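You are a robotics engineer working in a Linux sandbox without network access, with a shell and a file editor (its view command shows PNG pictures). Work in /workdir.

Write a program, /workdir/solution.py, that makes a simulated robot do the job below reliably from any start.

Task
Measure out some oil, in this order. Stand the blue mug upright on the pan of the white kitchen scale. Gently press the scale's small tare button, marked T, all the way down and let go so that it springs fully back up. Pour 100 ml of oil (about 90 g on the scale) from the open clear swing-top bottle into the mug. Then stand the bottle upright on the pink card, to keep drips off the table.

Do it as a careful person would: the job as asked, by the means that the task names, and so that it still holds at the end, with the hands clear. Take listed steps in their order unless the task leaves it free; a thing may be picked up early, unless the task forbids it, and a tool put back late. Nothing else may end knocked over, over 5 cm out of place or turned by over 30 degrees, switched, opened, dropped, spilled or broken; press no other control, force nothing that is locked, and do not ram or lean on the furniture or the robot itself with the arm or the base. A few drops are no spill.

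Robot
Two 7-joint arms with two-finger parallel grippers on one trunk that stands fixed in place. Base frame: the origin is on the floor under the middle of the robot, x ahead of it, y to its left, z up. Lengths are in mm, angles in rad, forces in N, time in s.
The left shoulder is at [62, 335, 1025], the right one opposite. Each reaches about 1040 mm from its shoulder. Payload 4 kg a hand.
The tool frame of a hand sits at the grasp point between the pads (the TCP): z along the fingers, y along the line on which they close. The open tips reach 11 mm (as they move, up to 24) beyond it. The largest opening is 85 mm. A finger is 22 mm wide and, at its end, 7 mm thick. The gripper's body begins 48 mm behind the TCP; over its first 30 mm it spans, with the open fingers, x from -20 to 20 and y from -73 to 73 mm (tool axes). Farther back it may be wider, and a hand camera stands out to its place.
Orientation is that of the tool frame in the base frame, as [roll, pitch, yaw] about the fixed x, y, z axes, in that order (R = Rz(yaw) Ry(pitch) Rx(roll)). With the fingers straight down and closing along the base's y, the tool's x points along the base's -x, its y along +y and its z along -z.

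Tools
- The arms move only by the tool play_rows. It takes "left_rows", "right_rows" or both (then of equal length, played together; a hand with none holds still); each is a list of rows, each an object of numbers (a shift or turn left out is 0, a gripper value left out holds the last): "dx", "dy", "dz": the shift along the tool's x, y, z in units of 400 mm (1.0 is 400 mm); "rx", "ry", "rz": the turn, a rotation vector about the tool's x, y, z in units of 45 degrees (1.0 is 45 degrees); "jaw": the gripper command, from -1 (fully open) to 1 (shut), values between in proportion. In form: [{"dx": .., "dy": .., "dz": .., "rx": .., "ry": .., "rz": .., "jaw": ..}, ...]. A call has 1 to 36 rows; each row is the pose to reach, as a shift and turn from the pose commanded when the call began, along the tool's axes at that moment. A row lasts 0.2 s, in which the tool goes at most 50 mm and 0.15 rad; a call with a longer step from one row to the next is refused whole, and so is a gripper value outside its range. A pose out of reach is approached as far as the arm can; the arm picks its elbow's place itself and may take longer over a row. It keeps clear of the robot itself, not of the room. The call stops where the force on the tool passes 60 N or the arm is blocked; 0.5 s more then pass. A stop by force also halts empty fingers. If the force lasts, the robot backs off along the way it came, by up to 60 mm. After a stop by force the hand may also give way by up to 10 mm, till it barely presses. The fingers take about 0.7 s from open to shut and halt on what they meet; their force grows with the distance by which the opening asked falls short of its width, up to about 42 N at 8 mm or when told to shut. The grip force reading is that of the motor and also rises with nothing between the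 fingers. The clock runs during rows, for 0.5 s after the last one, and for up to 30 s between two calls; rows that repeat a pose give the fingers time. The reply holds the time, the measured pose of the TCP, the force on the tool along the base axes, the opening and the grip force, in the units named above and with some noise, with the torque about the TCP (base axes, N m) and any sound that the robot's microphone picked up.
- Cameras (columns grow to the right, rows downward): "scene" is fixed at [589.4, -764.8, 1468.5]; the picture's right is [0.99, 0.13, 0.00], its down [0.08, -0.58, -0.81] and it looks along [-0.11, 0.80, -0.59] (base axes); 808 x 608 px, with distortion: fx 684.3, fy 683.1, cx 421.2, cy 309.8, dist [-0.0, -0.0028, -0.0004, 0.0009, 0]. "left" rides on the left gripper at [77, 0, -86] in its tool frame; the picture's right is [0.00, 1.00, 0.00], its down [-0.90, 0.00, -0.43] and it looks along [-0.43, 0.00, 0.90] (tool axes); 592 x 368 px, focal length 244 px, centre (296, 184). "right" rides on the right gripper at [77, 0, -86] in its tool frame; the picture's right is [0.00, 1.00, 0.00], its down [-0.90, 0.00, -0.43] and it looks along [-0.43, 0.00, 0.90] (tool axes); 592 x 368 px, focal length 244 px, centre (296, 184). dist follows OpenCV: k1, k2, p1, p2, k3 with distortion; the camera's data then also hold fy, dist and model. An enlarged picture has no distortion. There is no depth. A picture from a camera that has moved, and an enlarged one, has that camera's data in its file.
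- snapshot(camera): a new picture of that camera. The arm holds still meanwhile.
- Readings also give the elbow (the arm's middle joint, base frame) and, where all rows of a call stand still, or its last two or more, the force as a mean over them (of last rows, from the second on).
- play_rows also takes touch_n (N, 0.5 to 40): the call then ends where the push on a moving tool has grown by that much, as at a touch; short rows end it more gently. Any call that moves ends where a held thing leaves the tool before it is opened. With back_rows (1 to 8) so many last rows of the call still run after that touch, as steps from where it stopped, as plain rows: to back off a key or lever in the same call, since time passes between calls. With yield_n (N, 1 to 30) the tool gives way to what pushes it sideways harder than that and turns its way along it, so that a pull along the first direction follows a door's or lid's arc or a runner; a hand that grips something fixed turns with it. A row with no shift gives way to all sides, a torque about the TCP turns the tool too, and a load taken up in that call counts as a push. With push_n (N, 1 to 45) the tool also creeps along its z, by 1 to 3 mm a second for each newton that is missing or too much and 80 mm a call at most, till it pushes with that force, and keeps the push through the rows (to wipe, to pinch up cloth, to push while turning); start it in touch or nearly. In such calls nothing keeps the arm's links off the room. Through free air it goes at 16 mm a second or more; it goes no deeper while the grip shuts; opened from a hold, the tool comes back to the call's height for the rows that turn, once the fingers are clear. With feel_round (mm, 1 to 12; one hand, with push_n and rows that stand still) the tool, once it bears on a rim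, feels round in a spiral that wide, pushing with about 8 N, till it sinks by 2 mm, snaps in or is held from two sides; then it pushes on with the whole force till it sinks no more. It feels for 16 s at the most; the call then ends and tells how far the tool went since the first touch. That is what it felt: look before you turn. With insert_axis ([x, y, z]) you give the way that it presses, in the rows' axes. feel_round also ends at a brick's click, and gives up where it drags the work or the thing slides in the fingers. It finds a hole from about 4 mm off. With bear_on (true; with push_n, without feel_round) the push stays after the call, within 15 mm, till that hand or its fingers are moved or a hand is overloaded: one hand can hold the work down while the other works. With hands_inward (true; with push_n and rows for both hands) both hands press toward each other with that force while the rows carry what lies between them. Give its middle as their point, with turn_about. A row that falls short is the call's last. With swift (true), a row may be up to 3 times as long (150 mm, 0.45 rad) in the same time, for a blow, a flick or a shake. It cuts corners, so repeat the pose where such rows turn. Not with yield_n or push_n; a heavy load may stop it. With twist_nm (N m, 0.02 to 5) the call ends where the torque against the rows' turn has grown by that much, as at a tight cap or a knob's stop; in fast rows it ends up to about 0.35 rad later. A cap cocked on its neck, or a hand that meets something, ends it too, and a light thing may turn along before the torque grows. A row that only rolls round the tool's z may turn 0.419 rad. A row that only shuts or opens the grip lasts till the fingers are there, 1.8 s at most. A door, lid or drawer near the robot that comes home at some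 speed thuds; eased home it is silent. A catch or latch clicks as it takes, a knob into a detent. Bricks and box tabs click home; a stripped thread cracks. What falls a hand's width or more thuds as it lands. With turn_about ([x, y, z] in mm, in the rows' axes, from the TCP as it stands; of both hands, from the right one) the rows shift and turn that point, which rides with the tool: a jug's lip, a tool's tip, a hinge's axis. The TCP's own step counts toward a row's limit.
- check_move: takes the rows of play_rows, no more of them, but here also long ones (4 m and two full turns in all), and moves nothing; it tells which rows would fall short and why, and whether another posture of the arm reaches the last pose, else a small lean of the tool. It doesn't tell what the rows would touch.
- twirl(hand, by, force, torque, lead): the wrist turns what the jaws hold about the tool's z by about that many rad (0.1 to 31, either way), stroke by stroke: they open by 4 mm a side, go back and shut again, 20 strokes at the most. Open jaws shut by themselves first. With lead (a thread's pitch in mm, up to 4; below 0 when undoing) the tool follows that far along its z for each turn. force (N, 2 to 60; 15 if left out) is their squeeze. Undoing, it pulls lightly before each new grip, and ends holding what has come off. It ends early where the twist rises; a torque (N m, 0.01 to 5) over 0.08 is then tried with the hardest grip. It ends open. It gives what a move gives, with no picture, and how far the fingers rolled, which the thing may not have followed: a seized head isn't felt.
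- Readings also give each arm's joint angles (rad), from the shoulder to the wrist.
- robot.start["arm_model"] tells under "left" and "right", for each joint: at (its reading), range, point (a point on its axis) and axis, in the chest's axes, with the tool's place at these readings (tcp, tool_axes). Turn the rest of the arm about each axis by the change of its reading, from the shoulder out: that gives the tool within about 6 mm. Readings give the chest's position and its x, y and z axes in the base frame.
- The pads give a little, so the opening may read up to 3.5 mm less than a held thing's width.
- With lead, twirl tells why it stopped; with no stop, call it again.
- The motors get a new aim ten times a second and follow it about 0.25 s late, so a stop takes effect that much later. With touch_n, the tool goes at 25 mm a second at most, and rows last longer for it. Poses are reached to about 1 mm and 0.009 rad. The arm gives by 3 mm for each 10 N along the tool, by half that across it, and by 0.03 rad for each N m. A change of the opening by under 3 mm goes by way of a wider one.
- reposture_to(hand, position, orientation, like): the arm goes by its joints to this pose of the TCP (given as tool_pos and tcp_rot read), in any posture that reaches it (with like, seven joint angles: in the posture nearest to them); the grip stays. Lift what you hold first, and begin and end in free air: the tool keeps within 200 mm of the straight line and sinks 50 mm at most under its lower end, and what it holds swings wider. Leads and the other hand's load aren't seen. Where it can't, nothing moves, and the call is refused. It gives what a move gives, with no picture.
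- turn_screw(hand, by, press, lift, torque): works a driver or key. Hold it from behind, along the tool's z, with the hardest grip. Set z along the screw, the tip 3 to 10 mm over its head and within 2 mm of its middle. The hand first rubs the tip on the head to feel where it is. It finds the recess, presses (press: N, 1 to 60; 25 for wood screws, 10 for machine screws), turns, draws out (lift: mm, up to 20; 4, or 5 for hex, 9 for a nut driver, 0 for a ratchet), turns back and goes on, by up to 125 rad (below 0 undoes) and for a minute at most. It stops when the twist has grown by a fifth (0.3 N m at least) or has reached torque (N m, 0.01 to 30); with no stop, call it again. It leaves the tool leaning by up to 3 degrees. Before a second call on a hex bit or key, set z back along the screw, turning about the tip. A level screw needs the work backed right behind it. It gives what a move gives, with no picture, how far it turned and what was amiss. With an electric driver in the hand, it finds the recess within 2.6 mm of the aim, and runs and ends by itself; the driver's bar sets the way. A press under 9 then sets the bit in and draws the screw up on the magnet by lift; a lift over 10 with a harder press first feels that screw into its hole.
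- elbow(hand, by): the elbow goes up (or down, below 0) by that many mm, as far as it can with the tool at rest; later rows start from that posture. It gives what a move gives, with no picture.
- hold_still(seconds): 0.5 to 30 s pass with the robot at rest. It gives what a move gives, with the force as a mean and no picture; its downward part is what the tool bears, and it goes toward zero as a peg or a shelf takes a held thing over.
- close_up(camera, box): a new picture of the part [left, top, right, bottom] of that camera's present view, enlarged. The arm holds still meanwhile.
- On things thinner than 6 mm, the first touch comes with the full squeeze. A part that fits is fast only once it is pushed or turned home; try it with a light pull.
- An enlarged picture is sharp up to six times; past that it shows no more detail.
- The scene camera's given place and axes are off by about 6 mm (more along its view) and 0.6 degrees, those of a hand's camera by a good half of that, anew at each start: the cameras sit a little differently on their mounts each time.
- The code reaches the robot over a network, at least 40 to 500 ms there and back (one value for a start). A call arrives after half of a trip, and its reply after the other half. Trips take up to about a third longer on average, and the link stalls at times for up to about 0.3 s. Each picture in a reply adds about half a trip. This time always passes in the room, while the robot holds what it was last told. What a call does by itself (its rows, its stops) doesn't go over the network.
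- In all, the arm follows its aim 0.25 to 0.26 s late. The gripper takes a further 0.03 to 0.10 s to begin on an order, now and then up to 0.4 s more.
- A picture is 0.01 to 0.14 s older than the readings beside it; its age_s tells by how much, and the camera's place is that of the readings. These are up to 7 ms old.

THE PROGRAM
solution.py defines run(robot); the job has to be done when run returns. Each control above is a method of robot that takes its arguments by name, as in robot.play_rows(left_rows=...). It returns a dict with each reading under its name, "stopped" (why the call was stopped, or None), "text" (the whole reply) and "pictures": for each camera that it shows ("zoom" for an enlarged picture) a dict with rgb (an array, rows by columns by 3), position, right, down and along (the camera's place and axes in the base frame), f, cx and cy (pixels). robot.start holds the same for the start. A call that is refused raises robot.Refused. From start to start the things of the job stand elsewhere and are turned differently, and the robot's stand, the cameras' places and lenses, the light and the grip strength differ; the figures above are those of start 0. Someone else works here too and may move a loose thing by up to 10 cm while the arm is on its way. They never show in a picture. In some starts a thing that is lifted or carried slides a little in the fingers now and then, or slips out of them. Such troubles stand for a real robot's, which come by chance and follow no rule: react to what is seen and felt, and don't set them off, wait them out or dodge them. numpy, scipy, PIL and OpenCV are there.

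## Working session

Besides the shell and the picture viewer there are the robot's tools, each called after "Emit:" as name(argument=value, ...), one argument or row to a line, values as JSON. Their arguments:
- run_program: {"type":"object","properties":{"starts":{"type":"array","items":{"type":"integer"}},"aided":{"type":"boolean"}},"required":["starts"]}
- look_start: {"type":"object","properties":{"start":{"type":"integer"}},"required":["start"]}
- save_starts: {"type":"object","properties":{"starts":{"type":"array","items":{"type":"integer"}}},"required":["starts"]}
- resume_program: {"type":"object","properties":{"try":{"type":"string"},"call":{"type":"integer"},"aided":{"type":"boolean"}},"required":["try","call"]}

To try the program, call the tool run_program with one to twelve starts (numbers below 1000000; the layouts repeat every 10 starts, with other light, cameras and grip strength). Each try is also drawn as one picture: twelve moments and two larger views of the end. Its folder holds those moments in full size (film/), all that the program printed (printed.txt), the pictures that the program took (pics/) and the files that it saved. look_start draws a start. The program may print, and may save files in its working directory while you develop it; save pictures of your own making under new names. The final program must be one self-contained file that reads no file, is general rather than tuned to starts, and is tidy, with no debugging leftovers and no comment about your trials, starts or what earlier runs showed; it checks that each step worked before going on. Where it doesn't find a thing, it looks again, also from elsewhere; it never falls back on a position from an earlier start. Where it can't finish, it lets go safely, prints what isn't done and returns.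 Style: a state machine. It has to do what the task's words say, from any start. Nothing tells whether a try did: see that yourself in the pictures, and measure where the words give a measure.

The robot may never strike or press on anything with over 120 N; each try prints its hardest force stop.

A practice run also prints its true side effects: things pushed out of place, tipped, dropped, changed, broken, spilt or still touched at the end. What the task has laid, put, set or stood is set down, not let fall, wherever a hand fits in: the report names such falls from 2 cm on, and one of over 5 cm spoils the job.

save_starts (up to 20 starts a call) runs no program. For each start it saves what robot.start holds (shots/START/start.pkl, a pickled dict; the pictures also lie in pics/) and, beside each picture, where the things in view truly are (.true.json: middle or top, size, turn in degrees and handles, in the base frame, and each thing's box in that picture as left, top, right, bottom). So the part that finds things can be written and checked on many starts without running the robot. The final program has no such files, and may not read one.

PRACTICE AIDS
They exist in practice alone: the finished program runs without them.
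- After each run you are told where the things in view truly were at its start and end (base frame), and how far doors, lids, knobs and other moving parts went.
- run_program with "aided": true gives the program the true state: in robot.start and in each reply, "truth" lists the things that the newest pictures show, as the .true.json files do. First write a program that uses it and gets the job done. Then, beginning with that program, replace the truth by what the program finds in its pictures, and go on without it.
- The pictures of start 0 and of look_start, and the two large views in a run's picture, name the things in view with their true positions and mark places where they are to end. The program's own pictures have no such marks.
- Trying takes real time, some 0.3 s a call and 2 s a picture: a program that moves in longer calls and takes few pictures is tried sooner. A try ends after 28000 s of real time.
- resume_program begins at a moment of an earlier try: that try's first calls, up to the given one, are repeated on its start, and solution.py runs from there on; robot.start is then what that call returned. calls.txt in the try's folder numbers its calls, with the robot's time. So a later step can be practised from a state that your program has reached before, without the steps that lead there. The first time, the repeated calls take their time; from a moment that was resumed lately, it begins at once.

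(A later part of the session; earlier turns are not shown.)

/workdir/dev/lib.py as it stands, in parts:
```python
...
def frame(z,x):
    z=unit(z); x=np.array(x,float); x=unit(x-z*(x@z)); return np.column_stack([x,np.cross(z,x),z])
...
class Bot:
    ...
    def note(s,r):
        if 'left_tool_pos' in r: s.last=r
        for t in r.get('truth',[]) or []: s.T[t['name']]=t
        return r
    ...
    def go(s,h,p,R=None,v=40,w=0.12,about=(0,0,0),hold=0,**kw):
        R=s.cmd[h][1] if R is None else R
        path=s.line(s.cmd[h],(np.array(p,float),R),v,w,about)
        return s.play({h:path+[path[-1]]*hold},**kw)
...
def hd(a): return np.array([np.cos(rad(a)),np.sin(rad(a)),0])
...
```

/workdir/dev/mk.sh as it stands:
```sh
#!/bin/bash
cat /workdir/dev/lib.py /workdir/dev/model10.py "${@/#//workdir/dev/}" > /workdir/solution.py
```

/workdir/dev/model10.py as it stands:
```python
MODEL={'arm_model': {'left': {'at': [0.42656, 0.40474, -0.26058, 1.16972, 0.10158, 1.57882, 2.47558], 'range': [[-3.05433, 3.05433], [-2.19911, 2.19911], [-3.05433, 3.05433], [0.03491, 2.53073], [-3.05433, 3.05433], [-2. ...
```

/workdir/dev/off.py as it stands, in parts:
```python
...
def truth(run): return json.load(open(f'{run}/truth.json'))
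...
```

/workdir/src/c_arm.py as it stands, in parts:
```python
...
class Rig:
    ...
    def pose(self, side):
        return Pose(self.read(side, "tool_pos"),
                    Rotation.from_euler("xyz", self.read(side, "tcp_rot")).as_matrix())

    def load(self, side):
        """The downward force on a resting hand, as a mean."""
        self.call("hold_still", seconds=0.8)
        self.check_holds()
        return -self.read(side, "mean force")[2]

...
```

```bash
cd /workdir && cat dev/aid.py dev/off.py dev/x1.py dev/lib.py dev/t12.py; cat runs/015_start40/out.txt
```

```text
# ======== dev harness
import json, time
np.set_printoptions(precision=1,suppress=True,linewidth=200)
T={}; LOG=[]; RIG=[]; TR=open('trace.txt','w'); SC=[0]
_s=search
def search(*a):
    r=_s(*a); SC[0]=r[1]; return r
_call=Rig.call
def call(self,name,**k):
    if not RIG: RIG.append(self)
    r=_call(self,name,**k)
    for t in r.get('truth',[]) or []: T[t['name']]=t
    if r.get('stopped') and 'as much as' not in r['stopped']: print('   stop:',r['stopped'][:250])
    if 'left_tool_pos' in r: TR.write(f"{r['t']} {name} "+' | '.join(f"{s} p{self.read(s,'tool_pos')} F{np.array(r.get(s+'_mean force',r[s+'_ft_force']))} M{r[s+'_wrist_torque']} w{r[s+'_width']} q{self.read(s,'joint angles')}" for s in SIDES if name!='play_rows' or s+'_rows' in k)+(' '+str(r.get('sound') or ''))+'\n'); TR.flush()
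    if name in ('snapshot','close_up'):
        LOG.append({'cam':k['camera'],'kind':name,'truth':{n:T.get(n) for n in ('mug','swing-top bottle','order card','kitchen scale pan')}}); json.dump(LOG,open('log.json','w'))
    return r
Rig.call=call
def tmug():
    m=T['mug']; return Mug(at_height(np.array(m['centre'])-19*level(m['yaw']),m['foot_top_z'][0]),m['yaw'])
_fm,_fb,_fc,_fs=find_mug,find_bottle,find_card,find_scale
def find_mug(views,around,reach):
    m=_fm(views,around,reach)
    if 'mug' not in T: print('   mug',m); return m
    t=tmug(); print('   mug',len(views),None if m is None else ((m.foot-t.foot),round(wrapped(m.handle-t.handle))),round(SC[0],2),'true',t.foot,t.handle)
    if OVERRIDE: return t if abs(t.foot[2]-around[2])<5 and apart(t.foot,around)<reach[0]*1.5 else None
    return m
def find_bottle(views,around,reach,g):
    m=_fb(views,around,reach,g)
    if 'swing-top bottle' not in T: print('   bottle',m); return m
    t=at_height(T['swing-top bottle']['centre'],TABLE); print('   bottle',len(views),None if m is None else m-t,round(SC[0],2),'true',t,T['swing-top bottle']['tilt'])
    return t if OVERRIDE else m
def find_card(views,around,reach):
    m=_fc(views,around,reach)
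    if 'order card' not in T: print('   card',m); return m
    t=at_height(T['order card']['centre'],TABLE); print('   card',len(views),None if m is None else m-t,'true',t)
    return t if OVERRIDE else m
def find_scale(views,around,reach):
    m=_fs(views,around,reach)
    if 'kitchen scale pan' not in T: print('   scale',m); return m
    t=Scale(at_height(T['kitchen scale pan']['top'],PAN_TOP)-[18,0,0],0.0); print('   scale',len(views),None if m is None else (m.middle-t.middle,round(m.heading,1)),'true',t.middle)
    return t if OVERRIDE and m is None else m
def wrap(name):
    f=getattr(Job,name)
    def g(self,*a,**k):
        if name in STATES: print(f"[{self.rig.readings['t']}] {name}")
        r=f(self,*a,**k)
        if name=='read_scale': print(f"   t={self.rig.readings['t']} tilt {self.tilt and round(self.tilt,2)} reads {r}")
        if name.startswith('choose'): print('   ',name,[round(heading_of(x.R[:,2])) if isinstance(x,Pose) else x for x in ([r] if isinstance(r,Pose) else r)])
        if 0 and name in('set_down','grasp'): print('   ',name,a[0],self.rig.pose(a[0]).p,self.rig.read(a[0],'width'),self.rig.read(a[0],'joint angles'))
        return r
    g.__name__=name; setattr(Job,name,g)
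STATES='survey take_mug place_mug tare take_bottle bring_bottle prop_bottle weigh pour right_bottle place_bottle let_go'.split()
for n in STATES+'read_scale choose_mug_grasp choose_neck_grasp choose_card_place set_down grasp'.split(): wrap(n)
_best=best_of
def best_of(options,name):
    o=list(options); print('    merits',np.round([x[0] for x in o],2).tolist()); return _best(o,name)

_run=run
def run(robot):
    import io,contextlib,sys
    buf=open('out.txt','w')
    with contextlib.redirect_stdout(buf): _run(robot)
    buf.close()
    for l in open('out.txt'):
        if l.startswith(('Trouble','Done','Not done','   stop')): print(l.rstrip())
import glob,json,os,sys,time
for f in sorted(glob.glob('/workdir/src/[a-g]_*.py')): exec(open(f).read())
np.set_printoptions(precision=1,suppress=True,linewidth=170)
def loadview(f):
    c=json.load(open(f.replace('.png','.json'))); c['rgb']=cv2.imread(f)[...,::-1]; v=View(c); v.file=f; return v
def pics(run,cam=''): return sorted(glob.glob(f'{run}/pics/*{cam}.png'))
def survey(run):
    L=[loadview(f) for f in pics(run,'left')[1:8]]; R=[loadview(f) for f in pics(run,'right')[1:8]]
    return L,R
def truth(run): return json.load(open(f'{run}/truth.json'))
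def save(im,name='a'): cv2.imwrite(f'/workdir/tmp/{name}.png',np.nan_to_num(im).clip(0,255).astype(np.uint8)[...,::-1] if im.ndim==3 else im)
def tile(ims,cols):
    ims=[np.nan_to_num(np.asarray(i,np.float32)) for i in ims]; ims=[i if i.ndim==3 else np.dstack([i]*3) for i in ims]
    H=max(i.shape[0] for i in ims); W=max(i.shape[1] for i in ims)
    ims=[np.pad(i,((0,H-i.shape[0]+2),(0,W-i.shape[1]+2),(0,0))) for i in ims]
    while len(ims)%cols: ims.append(0*ims[0])
    return np.vstack([np.hstack(ims[i:i+cols]) for i in range(0,len(ims),cols)])
def toolof(v):
    c=unit([-0.43,0,0.9]); Rc=np.column_stack([[0,1,0],np.cross(c,[0,1,0]),c])
    R=v.R@Rc.T; return Pose(v.position-R@np.array([77,0,-86.]),R)
def loadview(f,hand=True):
    c=json.load(open(f.replace('.png','.json'))); c['rgb']=cv2.imread(f)[...,::-1]; v=View(c)
    if hand and not f.endswith(('zoom.png','scene.png')): v=View(c,toolof(v))
    v.file=f; return v
def calibrated(run,n=7):
    out=[];cals={}
    for side in SIDES:
        V=[loadview(f) for f in pics(run,side)[1:n+1]]; cal=Calibration(V); cals[side]=cal; out.append([cal.apply(v) for v in V])
    return out[0],out[1],cals
def allviews(run):
    "every picture of a harness run, calibrated, with the truth at that time"
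    log=json.load(open(f'{run}/log.json')); F=[f for f in pics(run) if not os.path.basename(f).startswith('000')]
    assert len(F)==len(log),(len(F),len(log))
    V=[loadview(f) for f in F]
    for v,l in zip(V,log): v.side=l['cam']; v.kind=l['kind']; v.T=l['truth']
    for side in SIDES:
        own=[v for v in V if v.side==side]; cal=Calibration(own[:7])
        for v in own: cal.apply(v)
    return V
def tmug(v):
    m=v.T['mug']; return Mug(at_height(np.array(m['centre'])-19*level(m['yaw']),m['foot_top_z'][0]),m['yaw'])
def tbottle(v): return at_height(v.T['swing-top bottle']['centre'],800)
def crop(v,im,P,h=45,size=290):
    u,w=v.pixels(P).astype(int); im=im if im.ndim==3 else np.dstack([im*255]*3)
    im=np.where(v.clear[...,None],im,im*0.5+[60,0,0])
    if not(0<=u<592 and 0<=w<368): return np.zeros((size,size,3))
    return cv2.resize(np.pad(im,((h,h),(h,h),(0,0)))[w:w+2*h,u:u+2*h].astype(np.float32),(size,size),interpolation=cv2.INTER_CUBIC)
def run(robot):
    b=Bot(robot); b.show('right')
    from scipy.interpolate import CubicSpline
    W=np.array([[808,-48],[790,60],[775,170],[725,260],[635,307]],float)
    s=np.r_[0,np.cumsum(np.linalg.norm(np.diff(W,axis=0),axis=1))]; c=CubicSpline(s,W)
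    def path(a,e,n): return [(np.r_[c(s[-1]*u),1069],frame(hd(10+35*u),Z)) for u in np.linspace(a,e,n+1)[1:]]
    def sh(t):
        r=b.last; print(t,r['t'],np.array(r['right_tool_pos']),r['right_ft_force'],r['right_wrist_torque'],r['right_width'],r['right_tcp_rot'],r['stopped'])
    for a,e,n in ((0,1,30),(1,0,30),(0,.25,8),(.25,.5,8),(.5,.75,8),(.75,1,8),(1,0,15),(0,1,15)):
        b.play({'right':path(a,e,n)}); sh((a,e,n)); b.tell('swing-top bottle')
    print(b.last['text'][:600])
import numpy as np, json, time, warnings
warnings.simplefilter("ignore")
from scipy.spatial.transform import Rotation as Rot
np.set_printoptions(precision=2,suppress=True,linewidth=160)
def unit(v):
    v=np.array(v,float); return v/np.linalg.norm(v)
def frame(z,x):
    z=unit(z); x=np.array(x,float); x=unit(x-z*(x@z)); return np.column_stack([x,np.cross(z,x),z])
def rot(axis,deg): return Rot.from_rotvec(unit(axis)*np.radians(deg)).as_matrix()
def proj(c,P):
    d=np.array(P,float)-c['position']
    return np.array([c['cx']+c['f']*(d@c['right'])/(d@c['along']), c['cy']+c['f']*(d@c['down'])/(d@c['along'])])
class Bot:
    def __init__(s,robot):
        s.r=robot; s.last=robot.start; s.cmd={}; s.T={}
        s.note(robot.start)
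        for h in ('left','right'): s.cmd[h]=s.pose(h)
    def note(s,r):
        if 'left_tool_pos' in r: s.last=r
        for t in r.get('truth',[]) or []: s.T[t['name']]=t
        return r
    def pose(s,h):
        return np.array(s.last[h+'_tool_pos'],float), Rot.from_euler('xyz',s.last[h+'_tcp_rot']).as_matrix()
    def rows(s,h,poses,jaw=None):
        p0,R0=s.cmd[h]; out=[]
        for p,R in poses:
            d=R0.T@(p-p0)/400; w=Rot.from_matrix(R0.T@R).as_rotvec()/(np.pi/4)
            row=dict(zip(('dx','dy','dz','rx','ry','rz'),map(float,(*d,*w))))
            if jaw is not None: row['jaw']=jaw
            out.append(row)
        return out
    def play(s,paths,jaw=None,**kw):
        n=len(next(iter(paths.values())))
        for i in range(0,n,36):
            a={h+'_rows':s.rows(h,p[i:i+36],jaw) for h,p in paths.items()}
            r=s.note(s.r.play_rows(**a,**kw))
            for h,p in paths.items():
                s.cmd[h]=p[i:i+36][-1]
                if r['stopped'] or 'push_n' in kw: s.cmd[h]=s.pose(h)
            if r['stopped']:
                print('STOP',r['stopped']); break
        return r
    def line(s,a,b,v=40,w=0.12,about=(0,0,0),n=None):
        (p0,R0),(p1,R1)=a,b; about=np.array(about,float)
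        rv=Rot.from_matrix(R0.T@R1).as_rotvec()
        q0,q1=p0+R0@about,p1+R1@about
        if n is None: n=int(max(1,np.ceil((np.linalg.norm(q1-q0)+np.linalg.norm(np.cross(rv,about)))/v),np.ceil(np.linalg.norm(rv)/w)))
        out=[]
        for k in range(1,n+1):
            R=R0@Rot.from_rotvec(rv*k/n).as_matrix()
            out.append((q0+(q1-q0)*k/n-R@about,R))
        return out
    def go(s,h,p,R=None,v=40,w=0.12,about=(0,0,0),hold=0,**kw):
        R=s.cmd[h][1] if R is None else R
        path=s.line(s.cmd[h],(np.array(p,float),R),v,w,about)
        return s.play({h:path+[path[-1]]*hold},**kw)
    def jaw(s,h,j): return s.play({h:[s.cmd[h]]},jaw=j)
    def show(s,h,tag=''):
        r=s.last; p,R=s.pose(h); pc,Rc=s.cmd[h]
        print(f"[{tag}] t={r['t']} {h} p={p} err={p-pc} rerr={np.degrees(Rot.from_matrix(R@Rc.T).as_rotvec())} F={r.get(h+'_mean force',r[h+'_ft_force'])} M={r[h+'_wrist_torque']} w={r[h+'_width']} g={r[h+'_grip_force']} q={r[h+'_joint angles']} el={r[h+'_elbow']}")
    def snap(s,c): return s.note(s.r.snapshot(camera=c))['pictures'][c]
    def zoom(s,cam,c,P,mm):
        u,v=proj(c,P); h=mm*c['f']/((np.array(P)-c['position'])@c['along'])
        H,W=c['rgb'].shape[:2]
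        box=[int(max(0,u-h)),int(max(0,v-h)),int(min(W,u+h)),int(min(H,v+h))]
        return s.note(s.r.close_up(camera=cam,box=box))['pictures']['zoom']
    def tell(s,*names):
        for n in names:
            t=s.T.get(n,{}); print('   ',n,{k:t[k] for k in ('centre','yaw','tilt','foot_top_z','now','handles') if k in t},{k:v for k,v in t.items() if k not in ('centre','yaw','tilt','foot_top_z','now','handles','name','size','moves','axis','pivot','shut_open')})
DOWN=frame([0,0,-1],[-1,0,0])
class Kin:
    def __init__(s,start,h):
        m=start['arm_model'][h]; C=np.array(start['chest axes']).T; o=np.array(start['chest position'])
        s.at=np.array(m['at']); s.lo,s.hi=np.array(m['range']).T
        s.pt=np.array(m['point'])@C.T+o; s.ax=np.array([unit(C@a) for a in m['axis']])
        s.tcp=C@m['tcp']+o; s.R=Rot.from_matrix(C@np.array(m['tool_axes']).T).as_matrix()
        s.K=[np.array([[0,-a[2],a[1]],[a[2],0,-a[0]],[-a[1],a[0],0]]) for a in s.ax]; s.K2=[k@k for k in s.K]
    def fk(s,q):
        R=np.eye(3); t=np.zeros(3); P=np.zeros((7,3)); A=np.zeros((7,3))
        for i in range(7):
            P[i]=R@s.pt[i]+t; A[i]=R@s.ax[i]; d=q[i]-s.at[i]
            R=R@(np.eye(3)+np.sin(d)*s.K[i]+(1-np.cos(d))*s.K2[i]); t=P[i]-R@s.pt[i]
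        return R@s.tcp+t,R@s.R,P,A
    def ik(s,p,R,q,it=60,m=0.05):
        q=np.array(q,float)
        for _ in range(it):
            pp,RR,P,A=s.fk(q)
            e=np.r_[(p-pp)/300,Rot.from_matrix(R@RR.T).as_rotvec()]
            if np.linalg.norm(e)<1e-3: return q
            J=np.vstack([np.cross(A,pp-P).T/300,A.T])
            dq=J.T@np.linalg.solve(J@J.T+1e-3*np.eye(6),e)
            q=np.clip(q+dq*min(1,0.5/np.abs(dq).max()),s.lo+m,s.hi-m)
        return None
    def margin(s,q): return np.minimum(q-s.lo,s.hi-q)
def repost(b,h,p,R,like):
    k=Kin(b.r.start if 'arm_model' in b.r.start else b.model,h); q=k.ik(np.array(p,float),R,like)
    r=b.note(b.r.reposture_to(hand=h,position=[float(x) for x in p],orientation=[float(x) for x in Rot.from_matrix(R).as_euler('xyz')],like=[float(x) for x in (like if q is None else q)]))
    b.cmd[h]=(np.array(p,float),R); print('repost',r['stopped'],q); b.show(h,'repost'); return r
Z=np.array([0,0,1.]); rad=np.radians
def hd(a): return np.array([np.cos(rad(a)),np.sin(rad(a)),0])
def lean(h,t,cam=-1):
    "fingers down, leaning by t toward heading h; camera behind (-1) or ahead (+1)"
    return frame(-Z*np.cos(rad(t))+hd(h)*np.sin(rad(t)),cam*hd(h))
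exec(open('/workdir/dev/off.py').read())
_s=search; SC=[0]
def search(*a):
    r=_s(*a); SC[0]=r[1]; return r
mid=np.array([700,-50,800.]); reach=(450,560)
def second(lik,V,true):
    feet=flat_grid(mid,reach,7.).reshape(-1,3); sc=np.array([lik(v,feet,3.5) for v in V]); tot=np.nansum(sc,0)/np.maximum(np.isfinite(sc).sum(0),3)
    far=np.linalg.norm((feet-true)[:,:2],axis=1)>60; return round(float(tot[far].max()),2),feet[far][tot[far].argmax()][:2]
def ev(tag,V,M,B):
    t=time.time(); m=find_mug(V,at_height(mid,M.foot[2]),reach); s1=SC[0]; b=find_bottle(V,mid,reach,0); s2=SC[0]; t=time.time()-t
    print(tag,'mug',m and ((m.foot-M.foot)[:2],round(wrapped(m.handle-M.handle))),round(s1,2),'bottle',None if b is None else (b-B)[:2],round(s2,2),second(partial(bottle_likeness,oil=123),V,B),round(t,1))
if __name__=='__main__':
  for run in sorted(glob.glob('runs/013*')):
    T=truth(run); L,R,cals=calibrated(run); ev(run[-2:],L+R,Mug(at_height(T['mug']['centre'],800)-19*level(T['mug']['yaw']),T['mug']['yaw']),at_height(T['swing-top bottle']['centre'],800))
  for run in ('runs/014_start40','runs/014_start46'):
    V=allviews(run); ev(run[-2:],V[:14],tmug(V[13]),tbottle(V[13]))
    for v in (V[14],V[15],V[17]):
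        M=tmug(v); m=find_mug([v],M.foot+[11,7,0],(130,130)); print('   mug',m and (v.tool.R.T@(m.foot-M.foot),round(wrapped(m.handle-M.handle))),round(SC[0],2))
    for v in (V[20],V[21]):
        B=tbottle(v); b=find_bottle([v],B+[11,7,0],(130,130),0); print('   bottle',None if b is None else v.tool.R.T@(b-B),round(SC[0],2))
[0.0] survey
   scale 14 (array([-2., -3.,  0.]), 0.0) true [600. 100. 818.]
   mug 14 None 0.0 true [ 432.3 -283.9  800. ] 123.0
   mug 14 (array([ 0.4, -6.4,  0. ]), 0) 0.3 true [ 432.3 -283.9  800. ] 123.0
   bottle 14 [ 1. -3.  0.] 0.37 true [809. -47. 800.] 0
   card 14 [ 0.4 -3.2  0. ] true [ 572. -176.  800.]
[39.1] take_mug
    merits [-2.87, -2.87, -2.87, -2.87, -2.87, 1.0, -2.87, 1.0]
    choose_mug_grasp [-82, np.int64(80)]
   mug 1 (array([2.4, 0.3, 0. ]), 3) 0.33 true [ 432.3 -283.9  800. ] 123.0
   mug 1 (array([-1.6, -2.1,  0. ]), 0) 0.37 true [ 432.3 -283.9  800. ] 123.0
[75.4] place_mug
   scale 1 (array([-3., -2.,  0.]), 0.0) true [600. 100. 818.]
   mug 1 (array([-0.7, -1.9,  0. ]), 3) 0.19 true [616.1  95.4 818. ] -75.0
[105.2] tare
   t=133.8 tilt None reads 0
[139.1] take_bottle
    merits [0.84, 0.83, 0.87, 0.83, 0.9, 0.86, 0.95, 0.92, 0.97]
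    choose_neck_grasp [10]
   bottle 1 [-0.2 -2.5  0. ] 0.64 true [809. -47. 800.] 0
   bottle 1 [-1.3 -1.9  0. ] 0.56 true [809. -47. 800.] 0
[162.8] bring_bottle
   stop: stopped in row 36 (right hand): the arm was blocked; the commanded pose is now the measured one
Trouble in bring_bottle: stopped in row 36 (right hand): the arm was blocked; the commanded pose is now the measured one
[171.5] let_go
[182.5] survey
   scale 14 (array([-1., -3.,  0.]), 0.0) true [600. 100. 818.]
   mug 14 (array([1.1, 0.5, 0. ]), -3) 0.28 true [616.1  95.4 818. ] -75.0
   bottle 14 [-3.6 -5.1  0. ] 0.52 true [644. 309. 800.] 0
   card 14 [ 0. -2.  0.] true [ 572. -176.  800.]
[209.7] take_bottle
    merits [1.0, 1.0, 1.0, 0.85, 1.0, 0.4, -2.87, -2.87, -2.87]
    choose_neck_grasp [-60]
   bottle 1 [-2.4 -2.9  0. ] 0.63 true [644. 309. 800.] 0
   bottle 1 [-1.9 -2.5  0. ] 0.65 true [644. 309. 800.] 0
[243.6] prop_bottle
   mug 1 (array([-3.1, -1.2,  0. ]), 0) 0.19 true [616.1  95.4 818. ] -75.0
[275.6] weigh
   t=278.5 tilt 74.0 reads 0
[278.5] pour
   t=280.4 tilt 74.6 reads 0
   t=281.5 tilt 75.2 reads 0
   t=282.5 tilt 75.8 reads 0
   t=283.6 tilt 76.4 reads 0
   t=284.7 tilt 77.0 reads 0
   t=285.7 tilt 77.6 reads 0
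   t=286.8 tilt 78.2 reads 0
   t=287.9 tilt 78.8 reads 0
   t=289.0 tilt 79.4 reads 0
   t=290.0 tilt 80.0 reads 0
   t=291.1 tilt 80.6 reads 0
   t=292.3 tilt 81.2 reads 0
   t=293.3 tilt 81.8 reads 0
   t=294.4 tilt 82.4 reads 0
   t=295.5 tilt 83.0 reads 0
   t=296.6 tilt 83.6 reads 0
   t=297.6 tilt 84.2 reads 0
   t=298.7 tilt 84.8 reads 0
   t=299.8 tilt 85.4 reads 0
   t=300.9 tilt 86.0 reads 0
   t=301.9 tilt 86.6 reads 5
   t=303.0 tilt 86.55 reads 15
   t=304.0 tilt 86.14 reads 22
   t=305.2 tilt 85.92 reads 26
   t=306.3 tilt 86.02 reads 32
   t=307.3 tilt 85.94 reads 39
   t=308.4 tilt 85.71 reads 44
   t=309.4 tilt 85.71 reads 47
   t=310.5 tilt 85.84 reads 51
   t=311.6 tilt 85.92 reads 53
   t=312.6 tilt 86.16 reads 56
   t=313.7 tilt 86.3 reads 58
   t=314.8 tilt 86.54 reads 60
   t=315.8 tilt 86.78 reads 66
   t=316.9 tilt 86.61 reads 72
   t=317.9 tilt 86.41 reads 77
   t=319.0 tilt 86.17 reads 80
   t=320.1 tilt 86.09 reads 81
   t=321.2 tilt 86.16 reads 82
   t=322.2 tilt 86.21 reads 82
   t=323.3 tilt 86.34 reads 83
   t=324.4 tilt 86.38 reads 85
   t=325.4 tilt 86.31 reads 86
   t=326.5 tilt 86.3 reads 88
   t=327.6 tilt 86.22 reads 89
   t=328.7 tilt 86.22 reads 90
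   t=329.7 tilt 86.21 reads 91
[331.2] weigh
   t=333.8 tilt 79.21 reads 88
[333.8] right_bottle
[363.2] place_bottle
   card 1 [ 1.8 -2.4  0. ] true [ 572. -176.  800.]
    merits [0.98, 0.66, 1.0, 0.56, 1.0, 1.0]
    choose_card_place [array([ 573.8, -178.4,  800. ]), -70.0]
   card 1 [ 2.4 -2.2  0. ] true [ 572. -176.  800.]
    merits [1.0, 0.7, 1.0, 0.56, 1.0, 1.0]
    choose_card_place [array([ 574.4, -178.2,  800. ]), -70.0]
   bottle 1 [-2.3 -2.4  0. ] 0.47 true [ 578. -180.  800.] 0
   card 1 None true [ 572. -176.  800.]
Done: 88 g of oil are in the mug, and the bottle stands on the card.
```

```bash
cd /workdir && sed -n 70,86p runs/015_start40/calls.txt | cut -c1-220; grep -n "^1[5-7][0-9]\." runs/015_start40/trace.txt | cut -c1-260; cat dev/model10.py | cut -c1-200 | head -5; dev/mk.sh x1.py; python -m py_compile solution.py
```

```text
70 148.6 s snapshot
71 150.4 s play_rows
72 150.5 s snapshot
73 152.3 s play_rows
74 156.2 s play_rows
75 157.6 s play_rows
76 161.3 s play_rows
77 162.8 s hold_still
78 171.5 s play_rows
79 172.9 s hold_still
80 174.2 s play_rows
81 175.2 s play_rows
82 176.7 s hold_still
83 179.4 s play_rows
84 182.5 s play_rows
85 186.5 s play_rows
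86 190.5 s play_rows
50:150.4 play_rows right p[ 705.2  -67.  1038.7] F[ 0.2  0.2 -0.2] M[-0.01, 0.02, -0.03] w85.1 q[ 0.4  0.8 -0.2  2.  -0.4 -1.3  0.3] 
51:152.3 play_rows right p[ 744.   -60.8 1040.7] F[ 0.3 -0.1  0.3] M[0.01, -0.02, 0.03] w85.1 q[ 0.4  0.8 -0.2  1.9 -0.4 -1.2  0.3] 
52:156.2 play_rows right p[ 807.5  -48.9 1041.4] F[0.2 0.4 0.1] M[0.0, 0.0, 0.02] w85.1 q[ 0.4  0.9 -0.2  1.7 -0.3 -1.   0.3] 
53:157.6 play_rows right p[ 807.1  -48.  1041.4] F[-0.6  0.8  0.1] M[-0.02, -0.02, 0.01] w34.3 q[ 0.4  0.9 -0.2  1.7 -0.3 -1.   0.3] 
54:161.3 play_rows right p[ 807.8  -47.9 1069.3] F[ -0.1  -0.1 -12.8] M[-0.01, -0.01, 0.01] w34.3 q[ 0.4  0.8 -0.2  1.7 -0.4 -1.   0.4] 
55:162.8 hold_still left p[ 362.4  299.6 1231. ] F[-0.2 -0.  -0.2] M[0.01, 0.03, 0.0] w85.1 q[ 0.6 -0.4  0.2  1.7  0.3  1.3 -0.4] | right p[ 807.9  -48.  1069.1] F[ -0.1   0.4 -12.4] M[-0.01, 0.0, 0.02] w34.3 q[ 0.4  0.8 -0.2  1.7 -0.4 -1.   0.4] 
56:171.5 play_rows right p[ 635.3  307.4 1043.1] F[ 1.1 -0.3 -5.9] M[-0.05, 0.03, 0.03] w33.4 q[ 0.7  1.  -0.3  1.5 -0.2 -0.8  0.4] 
57:172.9 hold_still left p[ 362.2  299.7 1231. ] F[ 0.1  0.  -0.1] M[0.01, -0.04, 0.01] w85.1 q[ 0.6 -0.4  0.2  1.7  0.3  1.3 -0.4] | right p[ 635.3  307.1 1043.1] F[ 0.6 -0.  -6. ] M[0.03, 0.08, 0.0] w33.4 q[ 0.7  1.  -0.3  1.5 -0.2 -0.8  0.4] 
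58:174.2 play_rows right p[ 636.1  307.3 1043.1] F[-0.2  0.2 -4.2] M[0.05, 0.1, 0.01] w33.4 q[ 0.7  1.  -0.3  1.5 -0.2 -0.8  0.4] 
59:175.2 play_rows right p[ 636.   307.  1043.1] F[ 2.1 -0.1  0.5] M[-0.01, 0.16, 0.0] w33.4 q[ 0.7  1.  -0.3  1.5 -0.2 -0.8  0.4] 
60:176.7 hold_still left p[ 362.   299.6 1231.1] F[-0.   0.1  0. ] M[-0.02, -0.02, 0.02] w85.1 q[ 0.6 -0.4  0.2  1.7  0.3  1.3 -0.4] | right p[ 636.1  306.9 1043.1] F[ 1.2 -0.1  2.5] M[0.01, 0.2, 0.02] w33.4 q[ 0.7  1.  -0.3  1.5 -0.2 -0.8  0.4] 
61:179.4 play_rows right p[ 636.   307.2 1038.5] F[ 0.2 -0.1 -0.1] M[0.0, -0.02, -0.03] w85.1 q[ 0.7  1.  -0.3  1.5 -0.2 -0.8  0.4] 
MODEL={'arm_model': {'left': {'at': [0.42656, 0.40474, -0.26058, 1.16972, 0.10158, 1.57882, 2.47558], 'range': [[-3.05433, 3.05433], [-2.19911, 2.19911], [-3.05433, 3.05433], [0.03491, 2.53073], [-3.0
```

Emit:
resume_program(
  try="015_start40",
  call=77,
  aided=true,
)

```text
start 40: the program ran to its end; ended at 192 s after 8 calls; force stops 0; side effects: oil flask is still touched; picture: runs/017_start40/film.png
truly, at the start (base frame, mm): mug middle [422.0, -268.0, 847.0], turned 123.0 degrees; kitchen scale pan top [618.0, 100.0, 818.0], turned -90.0 degrees; kitchen scale tare button middle [514.0, 45.0, 819.0], slid to -0.0 (shut 0.0, open 2.0); swing-top bottle middle [809.0, -47.0, 930.0], turned 7.0 degrees; order card middle [572.0, -176.0, 800.0], turned -26.0 degrees; kitchen scale middle [600.0, 100.0, 809.0], turned -90.0 degrees
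truly, at the end (base frame, mm): mug middle [620.0, 77.0, 865.0], turned -75.0 degrees; kitchen scale tare button middle [514.0, 45.0, 819.0], slid to -0.0 (shut 0.0, open 2.0); swing-top bottle middle [636.0, 309.0, 931.0], turned 45.0 degrees; order card middle [572.0, -176.0, 800.0], turned -26.0 degrees; wire lever middle [657.0, 307.0, 1018.0], turned to 0.8 degrees (shut 34.0, open 0.0); bottle stopper middle [598.0, 314.0, 996.0], turned to 115.0 degrees (shut 0.0, open 115.0); kitchen scale middle [600.0, 100.0, 809.0], turned -90.0 degrees; candle snuffer middle [548.0, 530.0, 818.0], turned 2.0 degrees; mint sprig middle [930.0, 318.0, 810.0], turned 90.0 degrees; oregano sprig middle [867.0, 103.0, 810.0], turned 90.0 degrees; mint sprig middle [932.0, 184.0, 810.0], turned -90.0 degrees; oregano sprig middle [1012.0, 236.0, 830.0], turned -172.0 degrees; stone mortar middle [540.0, 680.0, 838.0], turned -90.0 degrees; candle middle [994.0, 61.0, 1068.0], turned -90.0 degrees; oregano sprig middle [1004.0, 247.0, 810.0], turned -90.0 degrees; sage sprig middle [931.0, 64.0, 810.0], turned 90.0 degrees
truly, parts that move: kitchen scale tare button slides from 0 (shut) to 2 (open) mm: -0 at the start, -0 to -0 on the way, -0 at the end; wire lever turns from 34 (shut) to 0 (open) degrees: 0.2 at the start, 0.2 to 0.8 on the way, 0.8 at the end; bottle stopper turns from 0 (shut) to 115 (open) degrees: 115 at the start, 115 to 115 on the way, 115 at the end
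red one
(0, 1, 30) 168.9 [ 635.2  309.2 1042.6] [0.2, -0.3, -7.4] [0.0, 0.01, 0.0] 33.5 [-2.969, -1.536, 0.609] stopped in row 30 (right hand): the arm was blocked; the commanded pose is now the measured one
    swing-top bottle {'centre': [638.0, 309.0, 931.0], 'yaw': 44.0, 'tilt': 1, 'foot_top_z': [800.0, 1062.0]} {}
(1, 0, 30) 175.6 [ 807.5  -46.4 1065.1] [0.3, 0.5, -12.6] [-0.02, 0.06, -0.03] 33.5 [-3.096, -1.564, 0.133] None
    swing-top bottle {'centre': [813.0, -44.0, 953.0], 'yaw': 10.0, 'tilt': 2, 'foot_top_z': [820.0, 1085.0]} {}
(0, 0.25, 8) 178.0 [ 790.9   57.  1060.7] [0.0, 0.4, -11.9] [-0.08, 0.06, -0.01] 33.5 [2.71, -1.557, 0.761] None
    swing-top bottle {'centre': [795.0, 59.0, 948.0], 'yaw': 19.0, 'tilt': 2, 'foot_top_z': [816.0, 1080.0]} {}
(0.25, 0.5, 8) 180.3 [ 777.7  164.  1044.1] [0.6, -1.2, -9.6] [0.02, 0.06, 0.02] 33.5 [3.121, -1.548, 0.502] None
    swing-top bottle {'centre': [781.0, 163.0, 931.0], 'yaw': 27.0, 'tilt': 1, 'foot_top_z': [800.0, 1062.0]} {}
(0.5, 0.75, 8) 182.5 [ 728.5  257.4 1044.2] [0.5, -0.3, -8.6] [0.02, 0.03, 0.01] 33.5 [-2.918, -1.545, 0.41] None
    swing-top bottle {'centre': [731.0, 257.0, 931.0], 'yaw': 36.0, 'tilt': 1, 'foot_top_z': [800.0, 1062.0]} {}
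(0.75, 1, 8) 184.8 [ 634.7  308.6 1044.4] [0.0, -0.7, -10.9] [-0.04, -0.02, 0.0] 33.5 [-2.946, -1.543, 0.59] None
    swing-top bottle {'centre': [638.0, 308.0, 931.0], 'yaw': 45.0, 'tilt': 1, 'foot_top_z': [800.0, 1062.0]} {}
(1, 0, 15) 188.4 [ 808.9  -48.7 1069.2] [0.8, 0.3, -9.9] [-0.06, 0.18, 0.02] 33.1 [1.951, -1.562, 1.372] None
    swing-top bottle {'centre': [813.0, -48.0, 954.0], 'yaw': 10.0, 'tilt': 1, 'foot_top_z': [823.0, 1085.0]} {}
(0, 1, 15) 192.0 [ 634.2  308.5 1046. ] [0.3, 0.0, -11.1] [0.09, 0.14, 0.01] 33.1 [-2.81, -1.538, 0.455] None
    swing-top bottle {'centre': [636.0, 309.0, 931.0], 'yaw': 45.0, 'tilt': 1, 'foot_top_z': [800.0, 1061.0]} {}
t: 192.0
left_tool_pos: [361.9, 299.2, 1232.7]
left_tcp_rot: [-3.131, -0.576, -0.018]
left_ft_force: [0.4, 0.9, -0.8]
left_wrist_torque: [-0.03, -0.03, -0.01]
left_width: 85.2
left_grip_force: 0.1
left_joint angles: [0.639, -0.428, 0.18, 1.721, 0.328, 1.321, -0.438]
left_elbow: [-74.5, 439.3, 1407.2]
right_tool_pos: [634.2, 308.5, 1046.0]
right_tcp_rot: [-2.81, -1.538, 0.455]
right_ft_force: [0.3, 0.0, -11.1]
right_wrist_torque: [0.09, 0.14, 0.01]
right_width: 33.1
right_grip_force: 31.5
right_joint angles: [0.67, 0.949, -0.351, 1.457, -0.136, -0.806, 0.367]
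right_elbow: [329.4, -121.8, 1272.4
```

```bash
cd /workdir && grep -n "^1[5-9][0-9]\.\|^20[0-9]\." runs/015_start46/trace.txt | cut -c1-170 | grep -v hold_still | head -30; cat > dev/x2.py <<'E'
def run(robot):
    b=Bot(robot); b.model=MODEL
    def sh(t):
        r=b.note(robot.hold_still(seconds=1.5)); p=np.array(r['right_tool_pos'])
        print(t,r['t'],p,'reach',round(np.hypot(p[0]-62,p[1]+335)),r['right_mean force'],r['right_wrist_torque'],r['right_width'],r['right_joint angles'],r['right_elbow'],b.T['swing-top bottle']['tilt'],b.T['swing-top bottle']['foot_top_z'])
    sh('start')
    for p,h in (((790,57,1069),19),((778,164,1069),27),((778,164,1090),27),((778,164,1069),27),((778,164,1069),45),((778,164,1069),60),((778,164,1069),10)):
        b.go('right',p,frame(hd(h),Z),v=10,w=0.05,hold=3); sh((p,h))
    b.go('right',(778,164,1069),frame(hd(27),Z),v=10,w=0.05,hold=3)
    for by in (-80,-80,-80):
        r=b.note(robot.elbow(hand='right',by=by)); print(r['stopped'],r['text'][:200].replace('\n',' '))
        b.cmd['right']=b.pose('right')
        b.go('right',(778,164,1069),frame(hd(27),Z),v=10,w=0.05,hold=3); sh(('elbow',by))
    for p,h in (((790,57,1069),19),((808,-48,1069),10)):
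        b.go('right',p,frame(hd(h),Z),v=10,w=0.05,hold=3); sh((p,h))
E
dev/mk.sh x2.py
```

```text
56:158.1 play_rows right p[ 705.3  150.1 1068.8] F[ -0.2  -0.5 -12.1] M[0.0, 0.0, -0.03] w33.1 q[ 0.5  0.8 -0.3  1.7 -0.1 -0.9  0.3] 
57:164.2 play_rows right p[ 462.1  260.9 1069.1] F[ -0.   -0.  -12.5] M[0.03, 0.01, 0.01] w33.1 q[ 0.8  0.7 -0.4  2.  -0.2 -1.2  0.3] 
59:168.8 play_rows right p[ 461.8  260.3 1048.4] F[ 0.5 -0.7 -8.7] M[0.0, 0.06, -0.02] w33.1 q[ 0.8  0.8 -0.4  2.  -0.2 -1.2  0.3] 
60:169.8 play_rows right p[ 462.4  260.2 1048.3] F[ 1.2 -0.8 -2.4] M[-0.04, 0.19, 0.01] w33.1 q[ 0.8  0.8 -0.4  2.  -0.2 -1.2  0.3] 
62:173.8 play_rows right p[ 462.5  259.7 1045.6] F[ 0.1 -0.1 -0.2] M[-0.02, 0.0, 0.02] w84.6 q[ 0.8  0.8 -0.4  2.  -0.2 -1.2  0.3] 
63:176.8 play_rows right p[ 391.5  175.4 1043.4] F[-0.4 -0.2 -0.3] M[0.01, -0.02, -0.01] w84.6 q[ 0.8  0.7 -0.4  2.3 -0.2 -1.5  0.3] 
64:180.8 play_rows right p[379.5 166.9 974.1] F[ 0.5  0.6 -1. ] M[-0.01, -0.04, 0.0] w84.6 q[ 1.4  0.8 -0.2  1.8 -1.6 -1.3  2.3] 
65:189.5 reposture_to left p[ 387.1  394.6 1190.1] F[-0.7 -0.6  0.1] M[-0.01, 0.01, 0.01] w85.0 q[-1.9  0.9 -1.5  2.  -0.7  1.2  1.9] | right p[379.5 166.9 974.3] F[0.4 0
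66:191.4 play_rows left p[ 410.   400.6 1091.4] F[ 0.2  0.5 -0.7] M[0.02, 0.03, 0.0] w85.0 q[-1.7  1.1 -1.3  1.9 -0.5  1.2  2. ] 
67:193.2 play_rows left p[ 429.6  348.  1041.5] F[ 0.5 -0.7 -0. ] M[-0.01, 0.0, 0.0] w85.0 q[-1.6  1.2 -1.2  2.  -0.5  1.   2.1] 
68:195.0 play_rows left p[ 442.7  310.5 1041.5] F[-0.2  0.2 -0.1] M[-0.01, 0.01, 0.01] w85.0 q[-1.5  1.2 -1.2  2.  -0.6  0.9  2.1] 
69:198.8 play_rows left p[ 465.4  250.6 1041.3] F[-0.2 -0.3 -0.1] M[-0.02, -0.01, 0.02] w85.0 q[-1.4  1.3 -1.3  2.1 -0.6  0.6  2.2] 
70:200.7 play_rows left p[ 466.   250.  1041.3] F[-0.4 -1.   0.1] M[-0.02, -0.03, -0.06] w34.6 q[-1.4  1.3 -1.3  2.1 -0.6  0.7  2.2] 
71:203.5 play_rows left p[ 465.8  250.5 1068.9] F[ -0.2  -0.1 -12.7] M[-0.08, -0.08, -0.02] w34.4 q[-1.4  1.2 -1.4  2.1 -0.7  0.7  2.2] 
73:206.3 play_rows left p[ 462.3  260.2 1076. ] F[  0.1   0.2 -12.4] M[-0.09, -0.02, -0.01] w34.4 q[-1.5  1.3 -1.5  2.3 -0.8  0.4  2.3] 
74:207.9 play_rows right p[380.3 167.4 974.1] F[-0.  -0.   0.1] M[-0.02, -0.02, 0.01] w0.0 q[ 1.4  0.8 -0.2  1.8 -1.6 -1.3  2.3] 
```

Emit:
resume_program(
  try="015_start40",
  call=77,
  aided=true,
)

```text
start 40: the program ran to its end; ended at 232 s after 29 calls; force stops 0; side effects: oil flask is still touched; picture: runs/018_start40/film.png
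truly, at the start (base frame, mm): mug middle [422.0, -268.0, 847.0], turned 123.0 degrees; kitchen scale pan top [618.0, 100.0, 818.0], turned -90.0 degrees; kitchen scale tare button middle [514.0, 45.0, 819.0], slid to -0.0 (shut 0.0, open 2.0); swing-top bottle middle [809.0, -47.0, 930.0], turned 7.0 degrees; order card middle [572.0, -176.0, 800.0], turned -26.0 degrees; kitchen scale middle [600.0, 100.0, 809.0], turned -90.0 degrees
truly, at the end (base frame, mm): mug middle [620.0, 77.0, 865.0], turned -75.0 degrees; kitchen scale tare button middle [514.0, 45.0, 819.0], slid to -0.0 (shut 0.0, open 2.0); swing-top bottle middle [814.0, -47.0, 963.0], turned 10.0 degrees; order card middle [572.0, -176.0, 800.0], turned -26.0 degrees; wire lever middle [825.0, -63.0, 1050.0], turned to 1.5 degrees (shut 34.0, open 0.0); bottle stopper middle [783.0, -23.0, 1027.0], turned to 115.0 degrees (shut 0.0, open 115.0); candle middle [973.0, -69.0, 1067.0], turned -90.0 degrees; candle middle [994.0, 61.0, 1068.0], turned -90.0 degrees; oil bottle middle [782.0, -203.0, 904.0], turned -161.0 degrees; dropper cap middle [733.0, -178.0, 875.0], turned -134.0 degrees; dropper cap middle [745.0, -220.0, 875.0], turned 73.0 degrees; bottle cap middle [781.0, -212.0, 878.0], turned 157.0 degrees; dropper cap middle [705.0, -203.0, 875.0], turned -117.0 degrees; bottle cap middle [822.0, -269.0, 913.0], turned 175.0 degrees; dropper bottle middle [733.0, -178.0, 853.0], turned -134.0 degrees; bottle cap middle [747.0, -259.0, 894.0], turned 108.0 degrees
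truly, parts that move: kitchen scale tare button slides from 0 (shut) to 2 (open) mm: -0 at the start, -0 to -0 on the way, -0 at the end; wire lever turns from 34 (shut) to 0 (open) degrees: 0.2 at the start, 0.2 to 1.5 on the way, 1.5 at the end; bottle stopper turns from 0 (shut) to 115 (open) degrees: 115 at the start, 115 to 115 on the way, 115 at the end
7) 184.1 [ 778.1  164.2 1042.7] reach 873 [0.04, -0.87, -9.47] [-0.02, 0.01, 0.0] 33.6 [0.541, 0.963, -0.248, 1.389, -0.305, -0.799, 0.415] [359.7, -155.7, 1265.7] 1 [799.0, 1063.0]
((778, 164, 1069), 45) 188.9 [ 779.1  163.8 1042.3] reach 874 [-0.1, 0.18, -10.64] [-0.03, 0.06, 0.01] 33.6 [0.267, 1.012, -0.45, 1.367, 0.386, -0.67, 0.072] [402.2, -240.5, 1248.5] 0 [800.0, 1061.0]
((778, 164, 1069), 60) 193.5 [ 779.6  164.2 1042.4] reach 874 [-0.05, 0.14, -11.79] [-0.06, -0.01, -0.01] 33.6 [0.075, 1.145, -0.686, 1.189, 1.173, -0.545, -0.407] [440.4, -306.6, 1200.6] 1 [800.0, 1062.0]
((778, 164, 1069), 10) 200.4 [ 778.5  164.9 1042.8] reach 874 [-0.71, 0.67, -8.25] [-0.03, 0.07, -0.02] 33.6 [0.717, 1.028, -0.201, 1.22, -0.824, -0.948, 0.764] [335.9, -98.5, 1242.9] 0 [800.0, 1060.0]
None t: 205.1 left_tool_pos: [361.9, 299.2, 1232.7] left_tcp_rot: [-3.131, -0.576, -0.018] left_ft_force: [-0.7, -0.5, 0.6] left_wrist_torque: [-0.02, 0.01, -0.03] left_width: 85.2 left_grip_force: 0.1 lef
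STOP stopped in row 6 (right hand): the arm was blocked; the commanded pose is now the measured one
('elbow', -80) 209.5 [ 779.7  164.6 1043.3] reach 874 [-0.07, 0.75, -7.84] [-0.03, -0.02, 0.05] 33.6 [0.218, 1.187, -0.969, 1.367, -0.232, -0.927, 1.016] [441.3, -253.4, 1186.5] 1 [800.0, 1061.0]
None t: 211.2 left_tool_pos: [361.8, 299.2, 1232.8] left_tcp_rot: [-3.131, -0.576, -0.018] left_ft_force: [0.9, -0.1, 0.0] left_wrist_torque: [0.01, 0.0, 0.0] left_width: 85.2 left_grip_force: 0.0 left_joi
('elbow', -80) 215.1 [ 779.1  165.1 1050.9] reach 874 [-0.09, 0.02, -12.63] [-0.07, 0.02, 0.0] 33.6 [0.138, 1.377, -1.319, 1.367, -0.129, -0.993, 1.328] [470.0, -282.9, 1110.5] 2 [806.0, 1070.0]
None t: 216.7 left_tool_pos: [362.0, 299.2, 1232.7] left_tcp_rot: [-3.131, -0.576, -0.018] left_ft_force: [1.1, 0.1, -0.4] left_wrist_torque: [0.01, -0.01, 0.0] left_width: 85.2 left_grip_force: 0.2 left_j
('elbow', -80) 220.2 [ 778.7  163.9 1055.3] reach 873 [-0.1, -0.09, -12.52] [-0.07, 0.07, -0.01] 33.6 [0.124, 1.55, -1.611, 1.37, -0.056, -1.023, 1.625] [479.8, -287.8, 1040.2] 2 [811.0, 1074.0]
((790, 57, 1069), 19) 226.6 [ 788.4   56.9 1074.7] reach 825 [0.06, -0.12, -12.57] [-0.05, 0.08, -0.01] 33.6 [-0.037, 1.525, -1.616, 1.552, -0.052, -1.187, 1.616] [481.1, -357.1, 1051.2] 3 [829.0, 1095.0]
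((808, -48, 1069), 10) 232.1 [ 806.8  -49.3 1075.5] reach 798 [0.0, 0.13, -12.55] [-0.04, 0.15, 0.01] 33.6 [-0.18, 1.52, -1.614, 1.648, -0.051, -1.292, 1.607] [470.3, -417.8, 1051.5] 3 [830.0, 1095.0]
```

```bash
cd /workdir && head -8 runs/018_start40/printed.txt | cut -c1-260; sed -n 46,57p runs/015_start46/trace.txt | cut -c1-400; grep -n -i "bottle" runs/015_start46/out.txt | head -20; python - <<'E'
import pickle,glob,json
import numpy as np
for s in range(20):
    T={t['name']:t for t in json.load(open(glob.glob(f'shots/{s}/pics/*scene.true.json')[0]))['things']} if 0 else None
print(glob.glob('shots/0/**/*',recursive=True))
E
```

```text
start 163.7 [ 808.2  -48.  1068.8] reach 799 [-0.06, -0.02, -12.61] [-0.03, 0.04, 0.02] 33.8 [0.353, 0.817, -0.192, 1.662, -0.375, -0.97, 0.365] [350.9, -229.7, 1314.6] 0 [827.0, 1088.0]
((790, 57, 1069), 19) 169.2 [ 790.2   56.3 1068. ] reach 827 [-0.1, 0.17, -12.56] [-0.02, 0.04, 0.01] 33.8 [0.449, 0.862, -0.218, 1.567, -0.333, -0.92, 0.382] [351.3, -198.8, 1300.6] 1 [827.0, 1088.0]
STOP stopped in row 14 (right hand): the arm was blocked; the commanded pose is now the measured one
((778, 164, 1069), 27) 175.3 [ 778.7  164.2 1043. ] reach 873 [-0.05, -0.87, -7.19] [0.02, 0.02, -0.02] 33.6 [0.534, 0.969, -0.258, 1.388, -0.298, -0.808, 0.421] [359.9, -159.4, 1264.3] 2 [799.0, 1064.0]
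STOP stopped in row 8 (right hand): the arm was blocked; the commanded pose is now the measured one
((778, 164, 1090), 27) 180.2 [ 779.5  165.6 1043.2] reach 875 [0.01, -0.78, -7.64] [0.07, -0.02, 0.01] 33.6 [0.545, 0.956, -0.243, 1.379, -0.328, -0.766, 0.435] [358.8, -159.3, 1268.6] 2 [799.0, 1064.0]
((778, 164, 1069), 27) 184.1 [ 778.1  164.2 1042.7] reach 873 [0.04, -0.87, -9.47] [-0.02, 0.01, 0.0] 33.6 [0.541, 0.963, -0.248, 1.389, -0.305, -0.799, 0.415] [359.7, -155.7, 1265.7] 1 [799.0, 1063.0]
((778, 164, 1069), 45) 188.9 [ 779.1  163.8 1042.3] reach 874 [-0.1, 0.18, -10.64] [-0.03, 0.06, 0.01] 33.6 [0.267, 1.012, -0.45, 1.367, 0.386, -0.67, 0.072] [402.2, -240.5, 1248.5] 0 [800.0, 1061.0]
122.6 play_rows left p[ 415.8   -5.2 1080.5] F[-0.3  0.  -0.1] M[0.01, 0.01, 0.02] w85.0 q[ 0.6  0.4 -0.2  1.2  0.1  1.5 -0.6] 
126.0 play_rows left p[ 263.8  249.8 1230.9] F[0.3 0.2 0.4] M[0.01, -0.02, -0.02] w85.0 q[ 0.6 -0.5 -0.2  1.8  0.3  1.5 -0.7] 
133.0 reposture_to left p[ 263.8  249.8 1231. ] F[-0.4  0.2  0.4] M[-0.02, 0.03, 0.01] w85.0 q[ 0.6 -0.5 -0.2  1.8  0.3  1.5 -0.7] | right p[ 640.  -200.5 1199.9] F[-1.   0.4  0.3] M[0.0, 0.0, -0.02] w85.2 q[ 0.1  0.2 -0.2  2.2 -0.1 -0.9  0.1] 
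135.1 play_rows right p[ 728.9 -237.4 1091.2] F[-0.1 -0.1 -0.4] M[0.02, -0.01, 0.01] w85.2 q[-0.   0.6 -0.2  2.1  0.1 -1.1  0.1] 
137.1 play_rows right p[ 776.3 -232.6 1041. ] F[ 0.3 -0.1 -0.1] M[0.04, 0.01, 0.0] w85.2 q[-0.   0.8 -0.1  2.   0.1 -1.2  0.1] 
138.9 play_rows right p[ 813.8 -225.5 1041.1] F[-0.3 -0.1  0.7] M[0.03, -0.02, 0.0] w85.2 q[ 0.   0.8 -0.1  1.8  0.1 -1.1  0.1] 
142.7 play_rows right p[ 877.5 -213.7 1040.9] F[ 0.1  0.1 -0.1] M[0.01, -0.04, 0.0] w85.2 q[ 0.   0.9 -0.1  1.6  0.1 -0.9  0.1] 
144.6 play_rows right p[ 877.1 -213.3 1040.7] F[-0.9  0.9 -0. ] M[0.03, 0.02, 0.01] w33.4 q[ 0.   0.9 -0.1  1.6  0.1 -0.9  0.1] 
147.4 play_rows right p[ 878.5 -214.8 1041.9] F[ -0.2   0.  -12.5] M[0.01, -0.1, -0.05] w33.4 q[ 0.   0.9 -0.1  1.6  0.1 -0.9  0.1] 
148.8 hold_still left p[ 264.2  249.7 1230.9] F[-0.2 -0.2  0.1] M[0.0, -0.01, 0.01] w85.0 q[ 0.6 -0.5 -0.2  1.8  0.3  1.5 -0.7] | right p[ 878.5 -214.8 1042.2] F[ -0.   -0.2 -12.5] M[0.04, -0.09, -0.02] w33.4 q[ 0.   0.9 -0.1  1.6  0.1 -0.9  0.1] 
158.1 play_rows right p[ 705.3  150.1 1068.8] F[ -0.2  -0.5 -12.1] M[0.0, 0.0, -0.03] w33.1 q[ 0.5  0.8 -0.3  1.7 -0.1 -0.9  0.3] 
164.2 play_rows right p[ 462.1  260.9 1069.1] F[ -0.   -0.  -12.5] M[0.03, 0.01, 0.01] w33.1 q[ 0.8  0.7 -0.4  2.  -0.2 -1.2  0.3] 
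5:   bottle 14 [0.9 1.2 0. ] 0.39 true [ 876. -213.  800.] 0
17:[126.0] take_bottle
20:   bottle 1 [ 4.  -1.9  0. ] 0.64 true [ 876. -213.  800.] 0
21:   bottle 1 [ 1.8 -1.5  0. ] 0.67 true [ 876. -213.  800.] 0
22:[148.8] bring_bottle
23:[180.8] take_bottle
26:   bottle 1 [ 3.7 -8.2  0. ] 0.65 true [462. 258. 800.] 0
27:   bottle 1 [ 3.7 -7.8  0. ] 0.67 true [462. 258. 800.] 0
28:[204.9] prop_bottle
30:Trouble in prop_bottle: the mug has moved
35:   bottle 14 [-1.6 -1.2  0. ] 0.48 true [460. 260. 800.] 0
37:[282.1] take_bottle
40:   bottle 1 [ 3.5 -8.   0. ] 0.66 true [460. 260. 800.] 0
41:   bottle 1 [ 3.5 -7.5  0. ] 0.66 true [460. 260. 800.] 0
42:[319.2] prop_bottle
43:Trouble in prop_bottle: the bottle does not rest on the right hand
48:   bottle 14 [ 0.4 -2.2  0. ] 0.51 true [465. 261. 800.] 0
50:[406.6] take_bottle
53:   bottle 1 [ 4.5 -8.   0. ] 0.68 true [465. 261. 800.] 0
54:   bottle 1 [ 3.9 -7.8  0. ] 0.67 true [465. 261. 800.] 0
['shots/0/start.pkl', 'shots/0/pics', 'shots/0/pics/000_scene.png', 'shots/0/pics/000_left.json', 'shots/0/pics/000_left.png', 'shots/0/pics/000_scene.json', 'shots/0/pics/000_scene.true.json', 'shots/0/pics/000_right.true.json', 'shots/0/pics/000_right.png', 'shots/0/pics/000_left.true.json', 'shots/0/pics/000_right.json']
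```

```bash
cd /workdir && python - <<'E'
import glob,json,pickle
import numpy as np
out=[]
for s in range(20):
    J=json.load(open(f'shots/{s}/pics/000_scene.true.json'))
    J=J if isinstance(J,list) else J.get('things',J)
    T={t['name']:t for t in J}
    S=np.array(T['kitchen scale']['centre']); B=np.array(T['swing-top bottle']['centre']) if 'swing-top bottle' in T else S*0
    out.append((s,S[:2].tolist(),round(np.hypot(B[0]-62,B[1]+335)),round(np.hypot(B[0]-62,B[1]-335))))
for r in sorted(glob.glob('runs/01[23]*')):
    try: T=json.load(open(r+'/truth.json'))
    except: continue
    S=np.array(T['kitchen scale pan']['top'])-[18,0,0]; B=np.array(T['swing-top bottle']['centre'])
    out.append((r[-2:],S[:2].tolist(),round(np.hypot(B[0]-62,B[1]+335)),round(np.hypot(B[0]-62,B[1]-335))))
for o in out: print(o)
E
```

```text
Traceback (most recent call last):
  File "<stdin>", line 8, in <module>
KeyError: 'kitchen scale'
```

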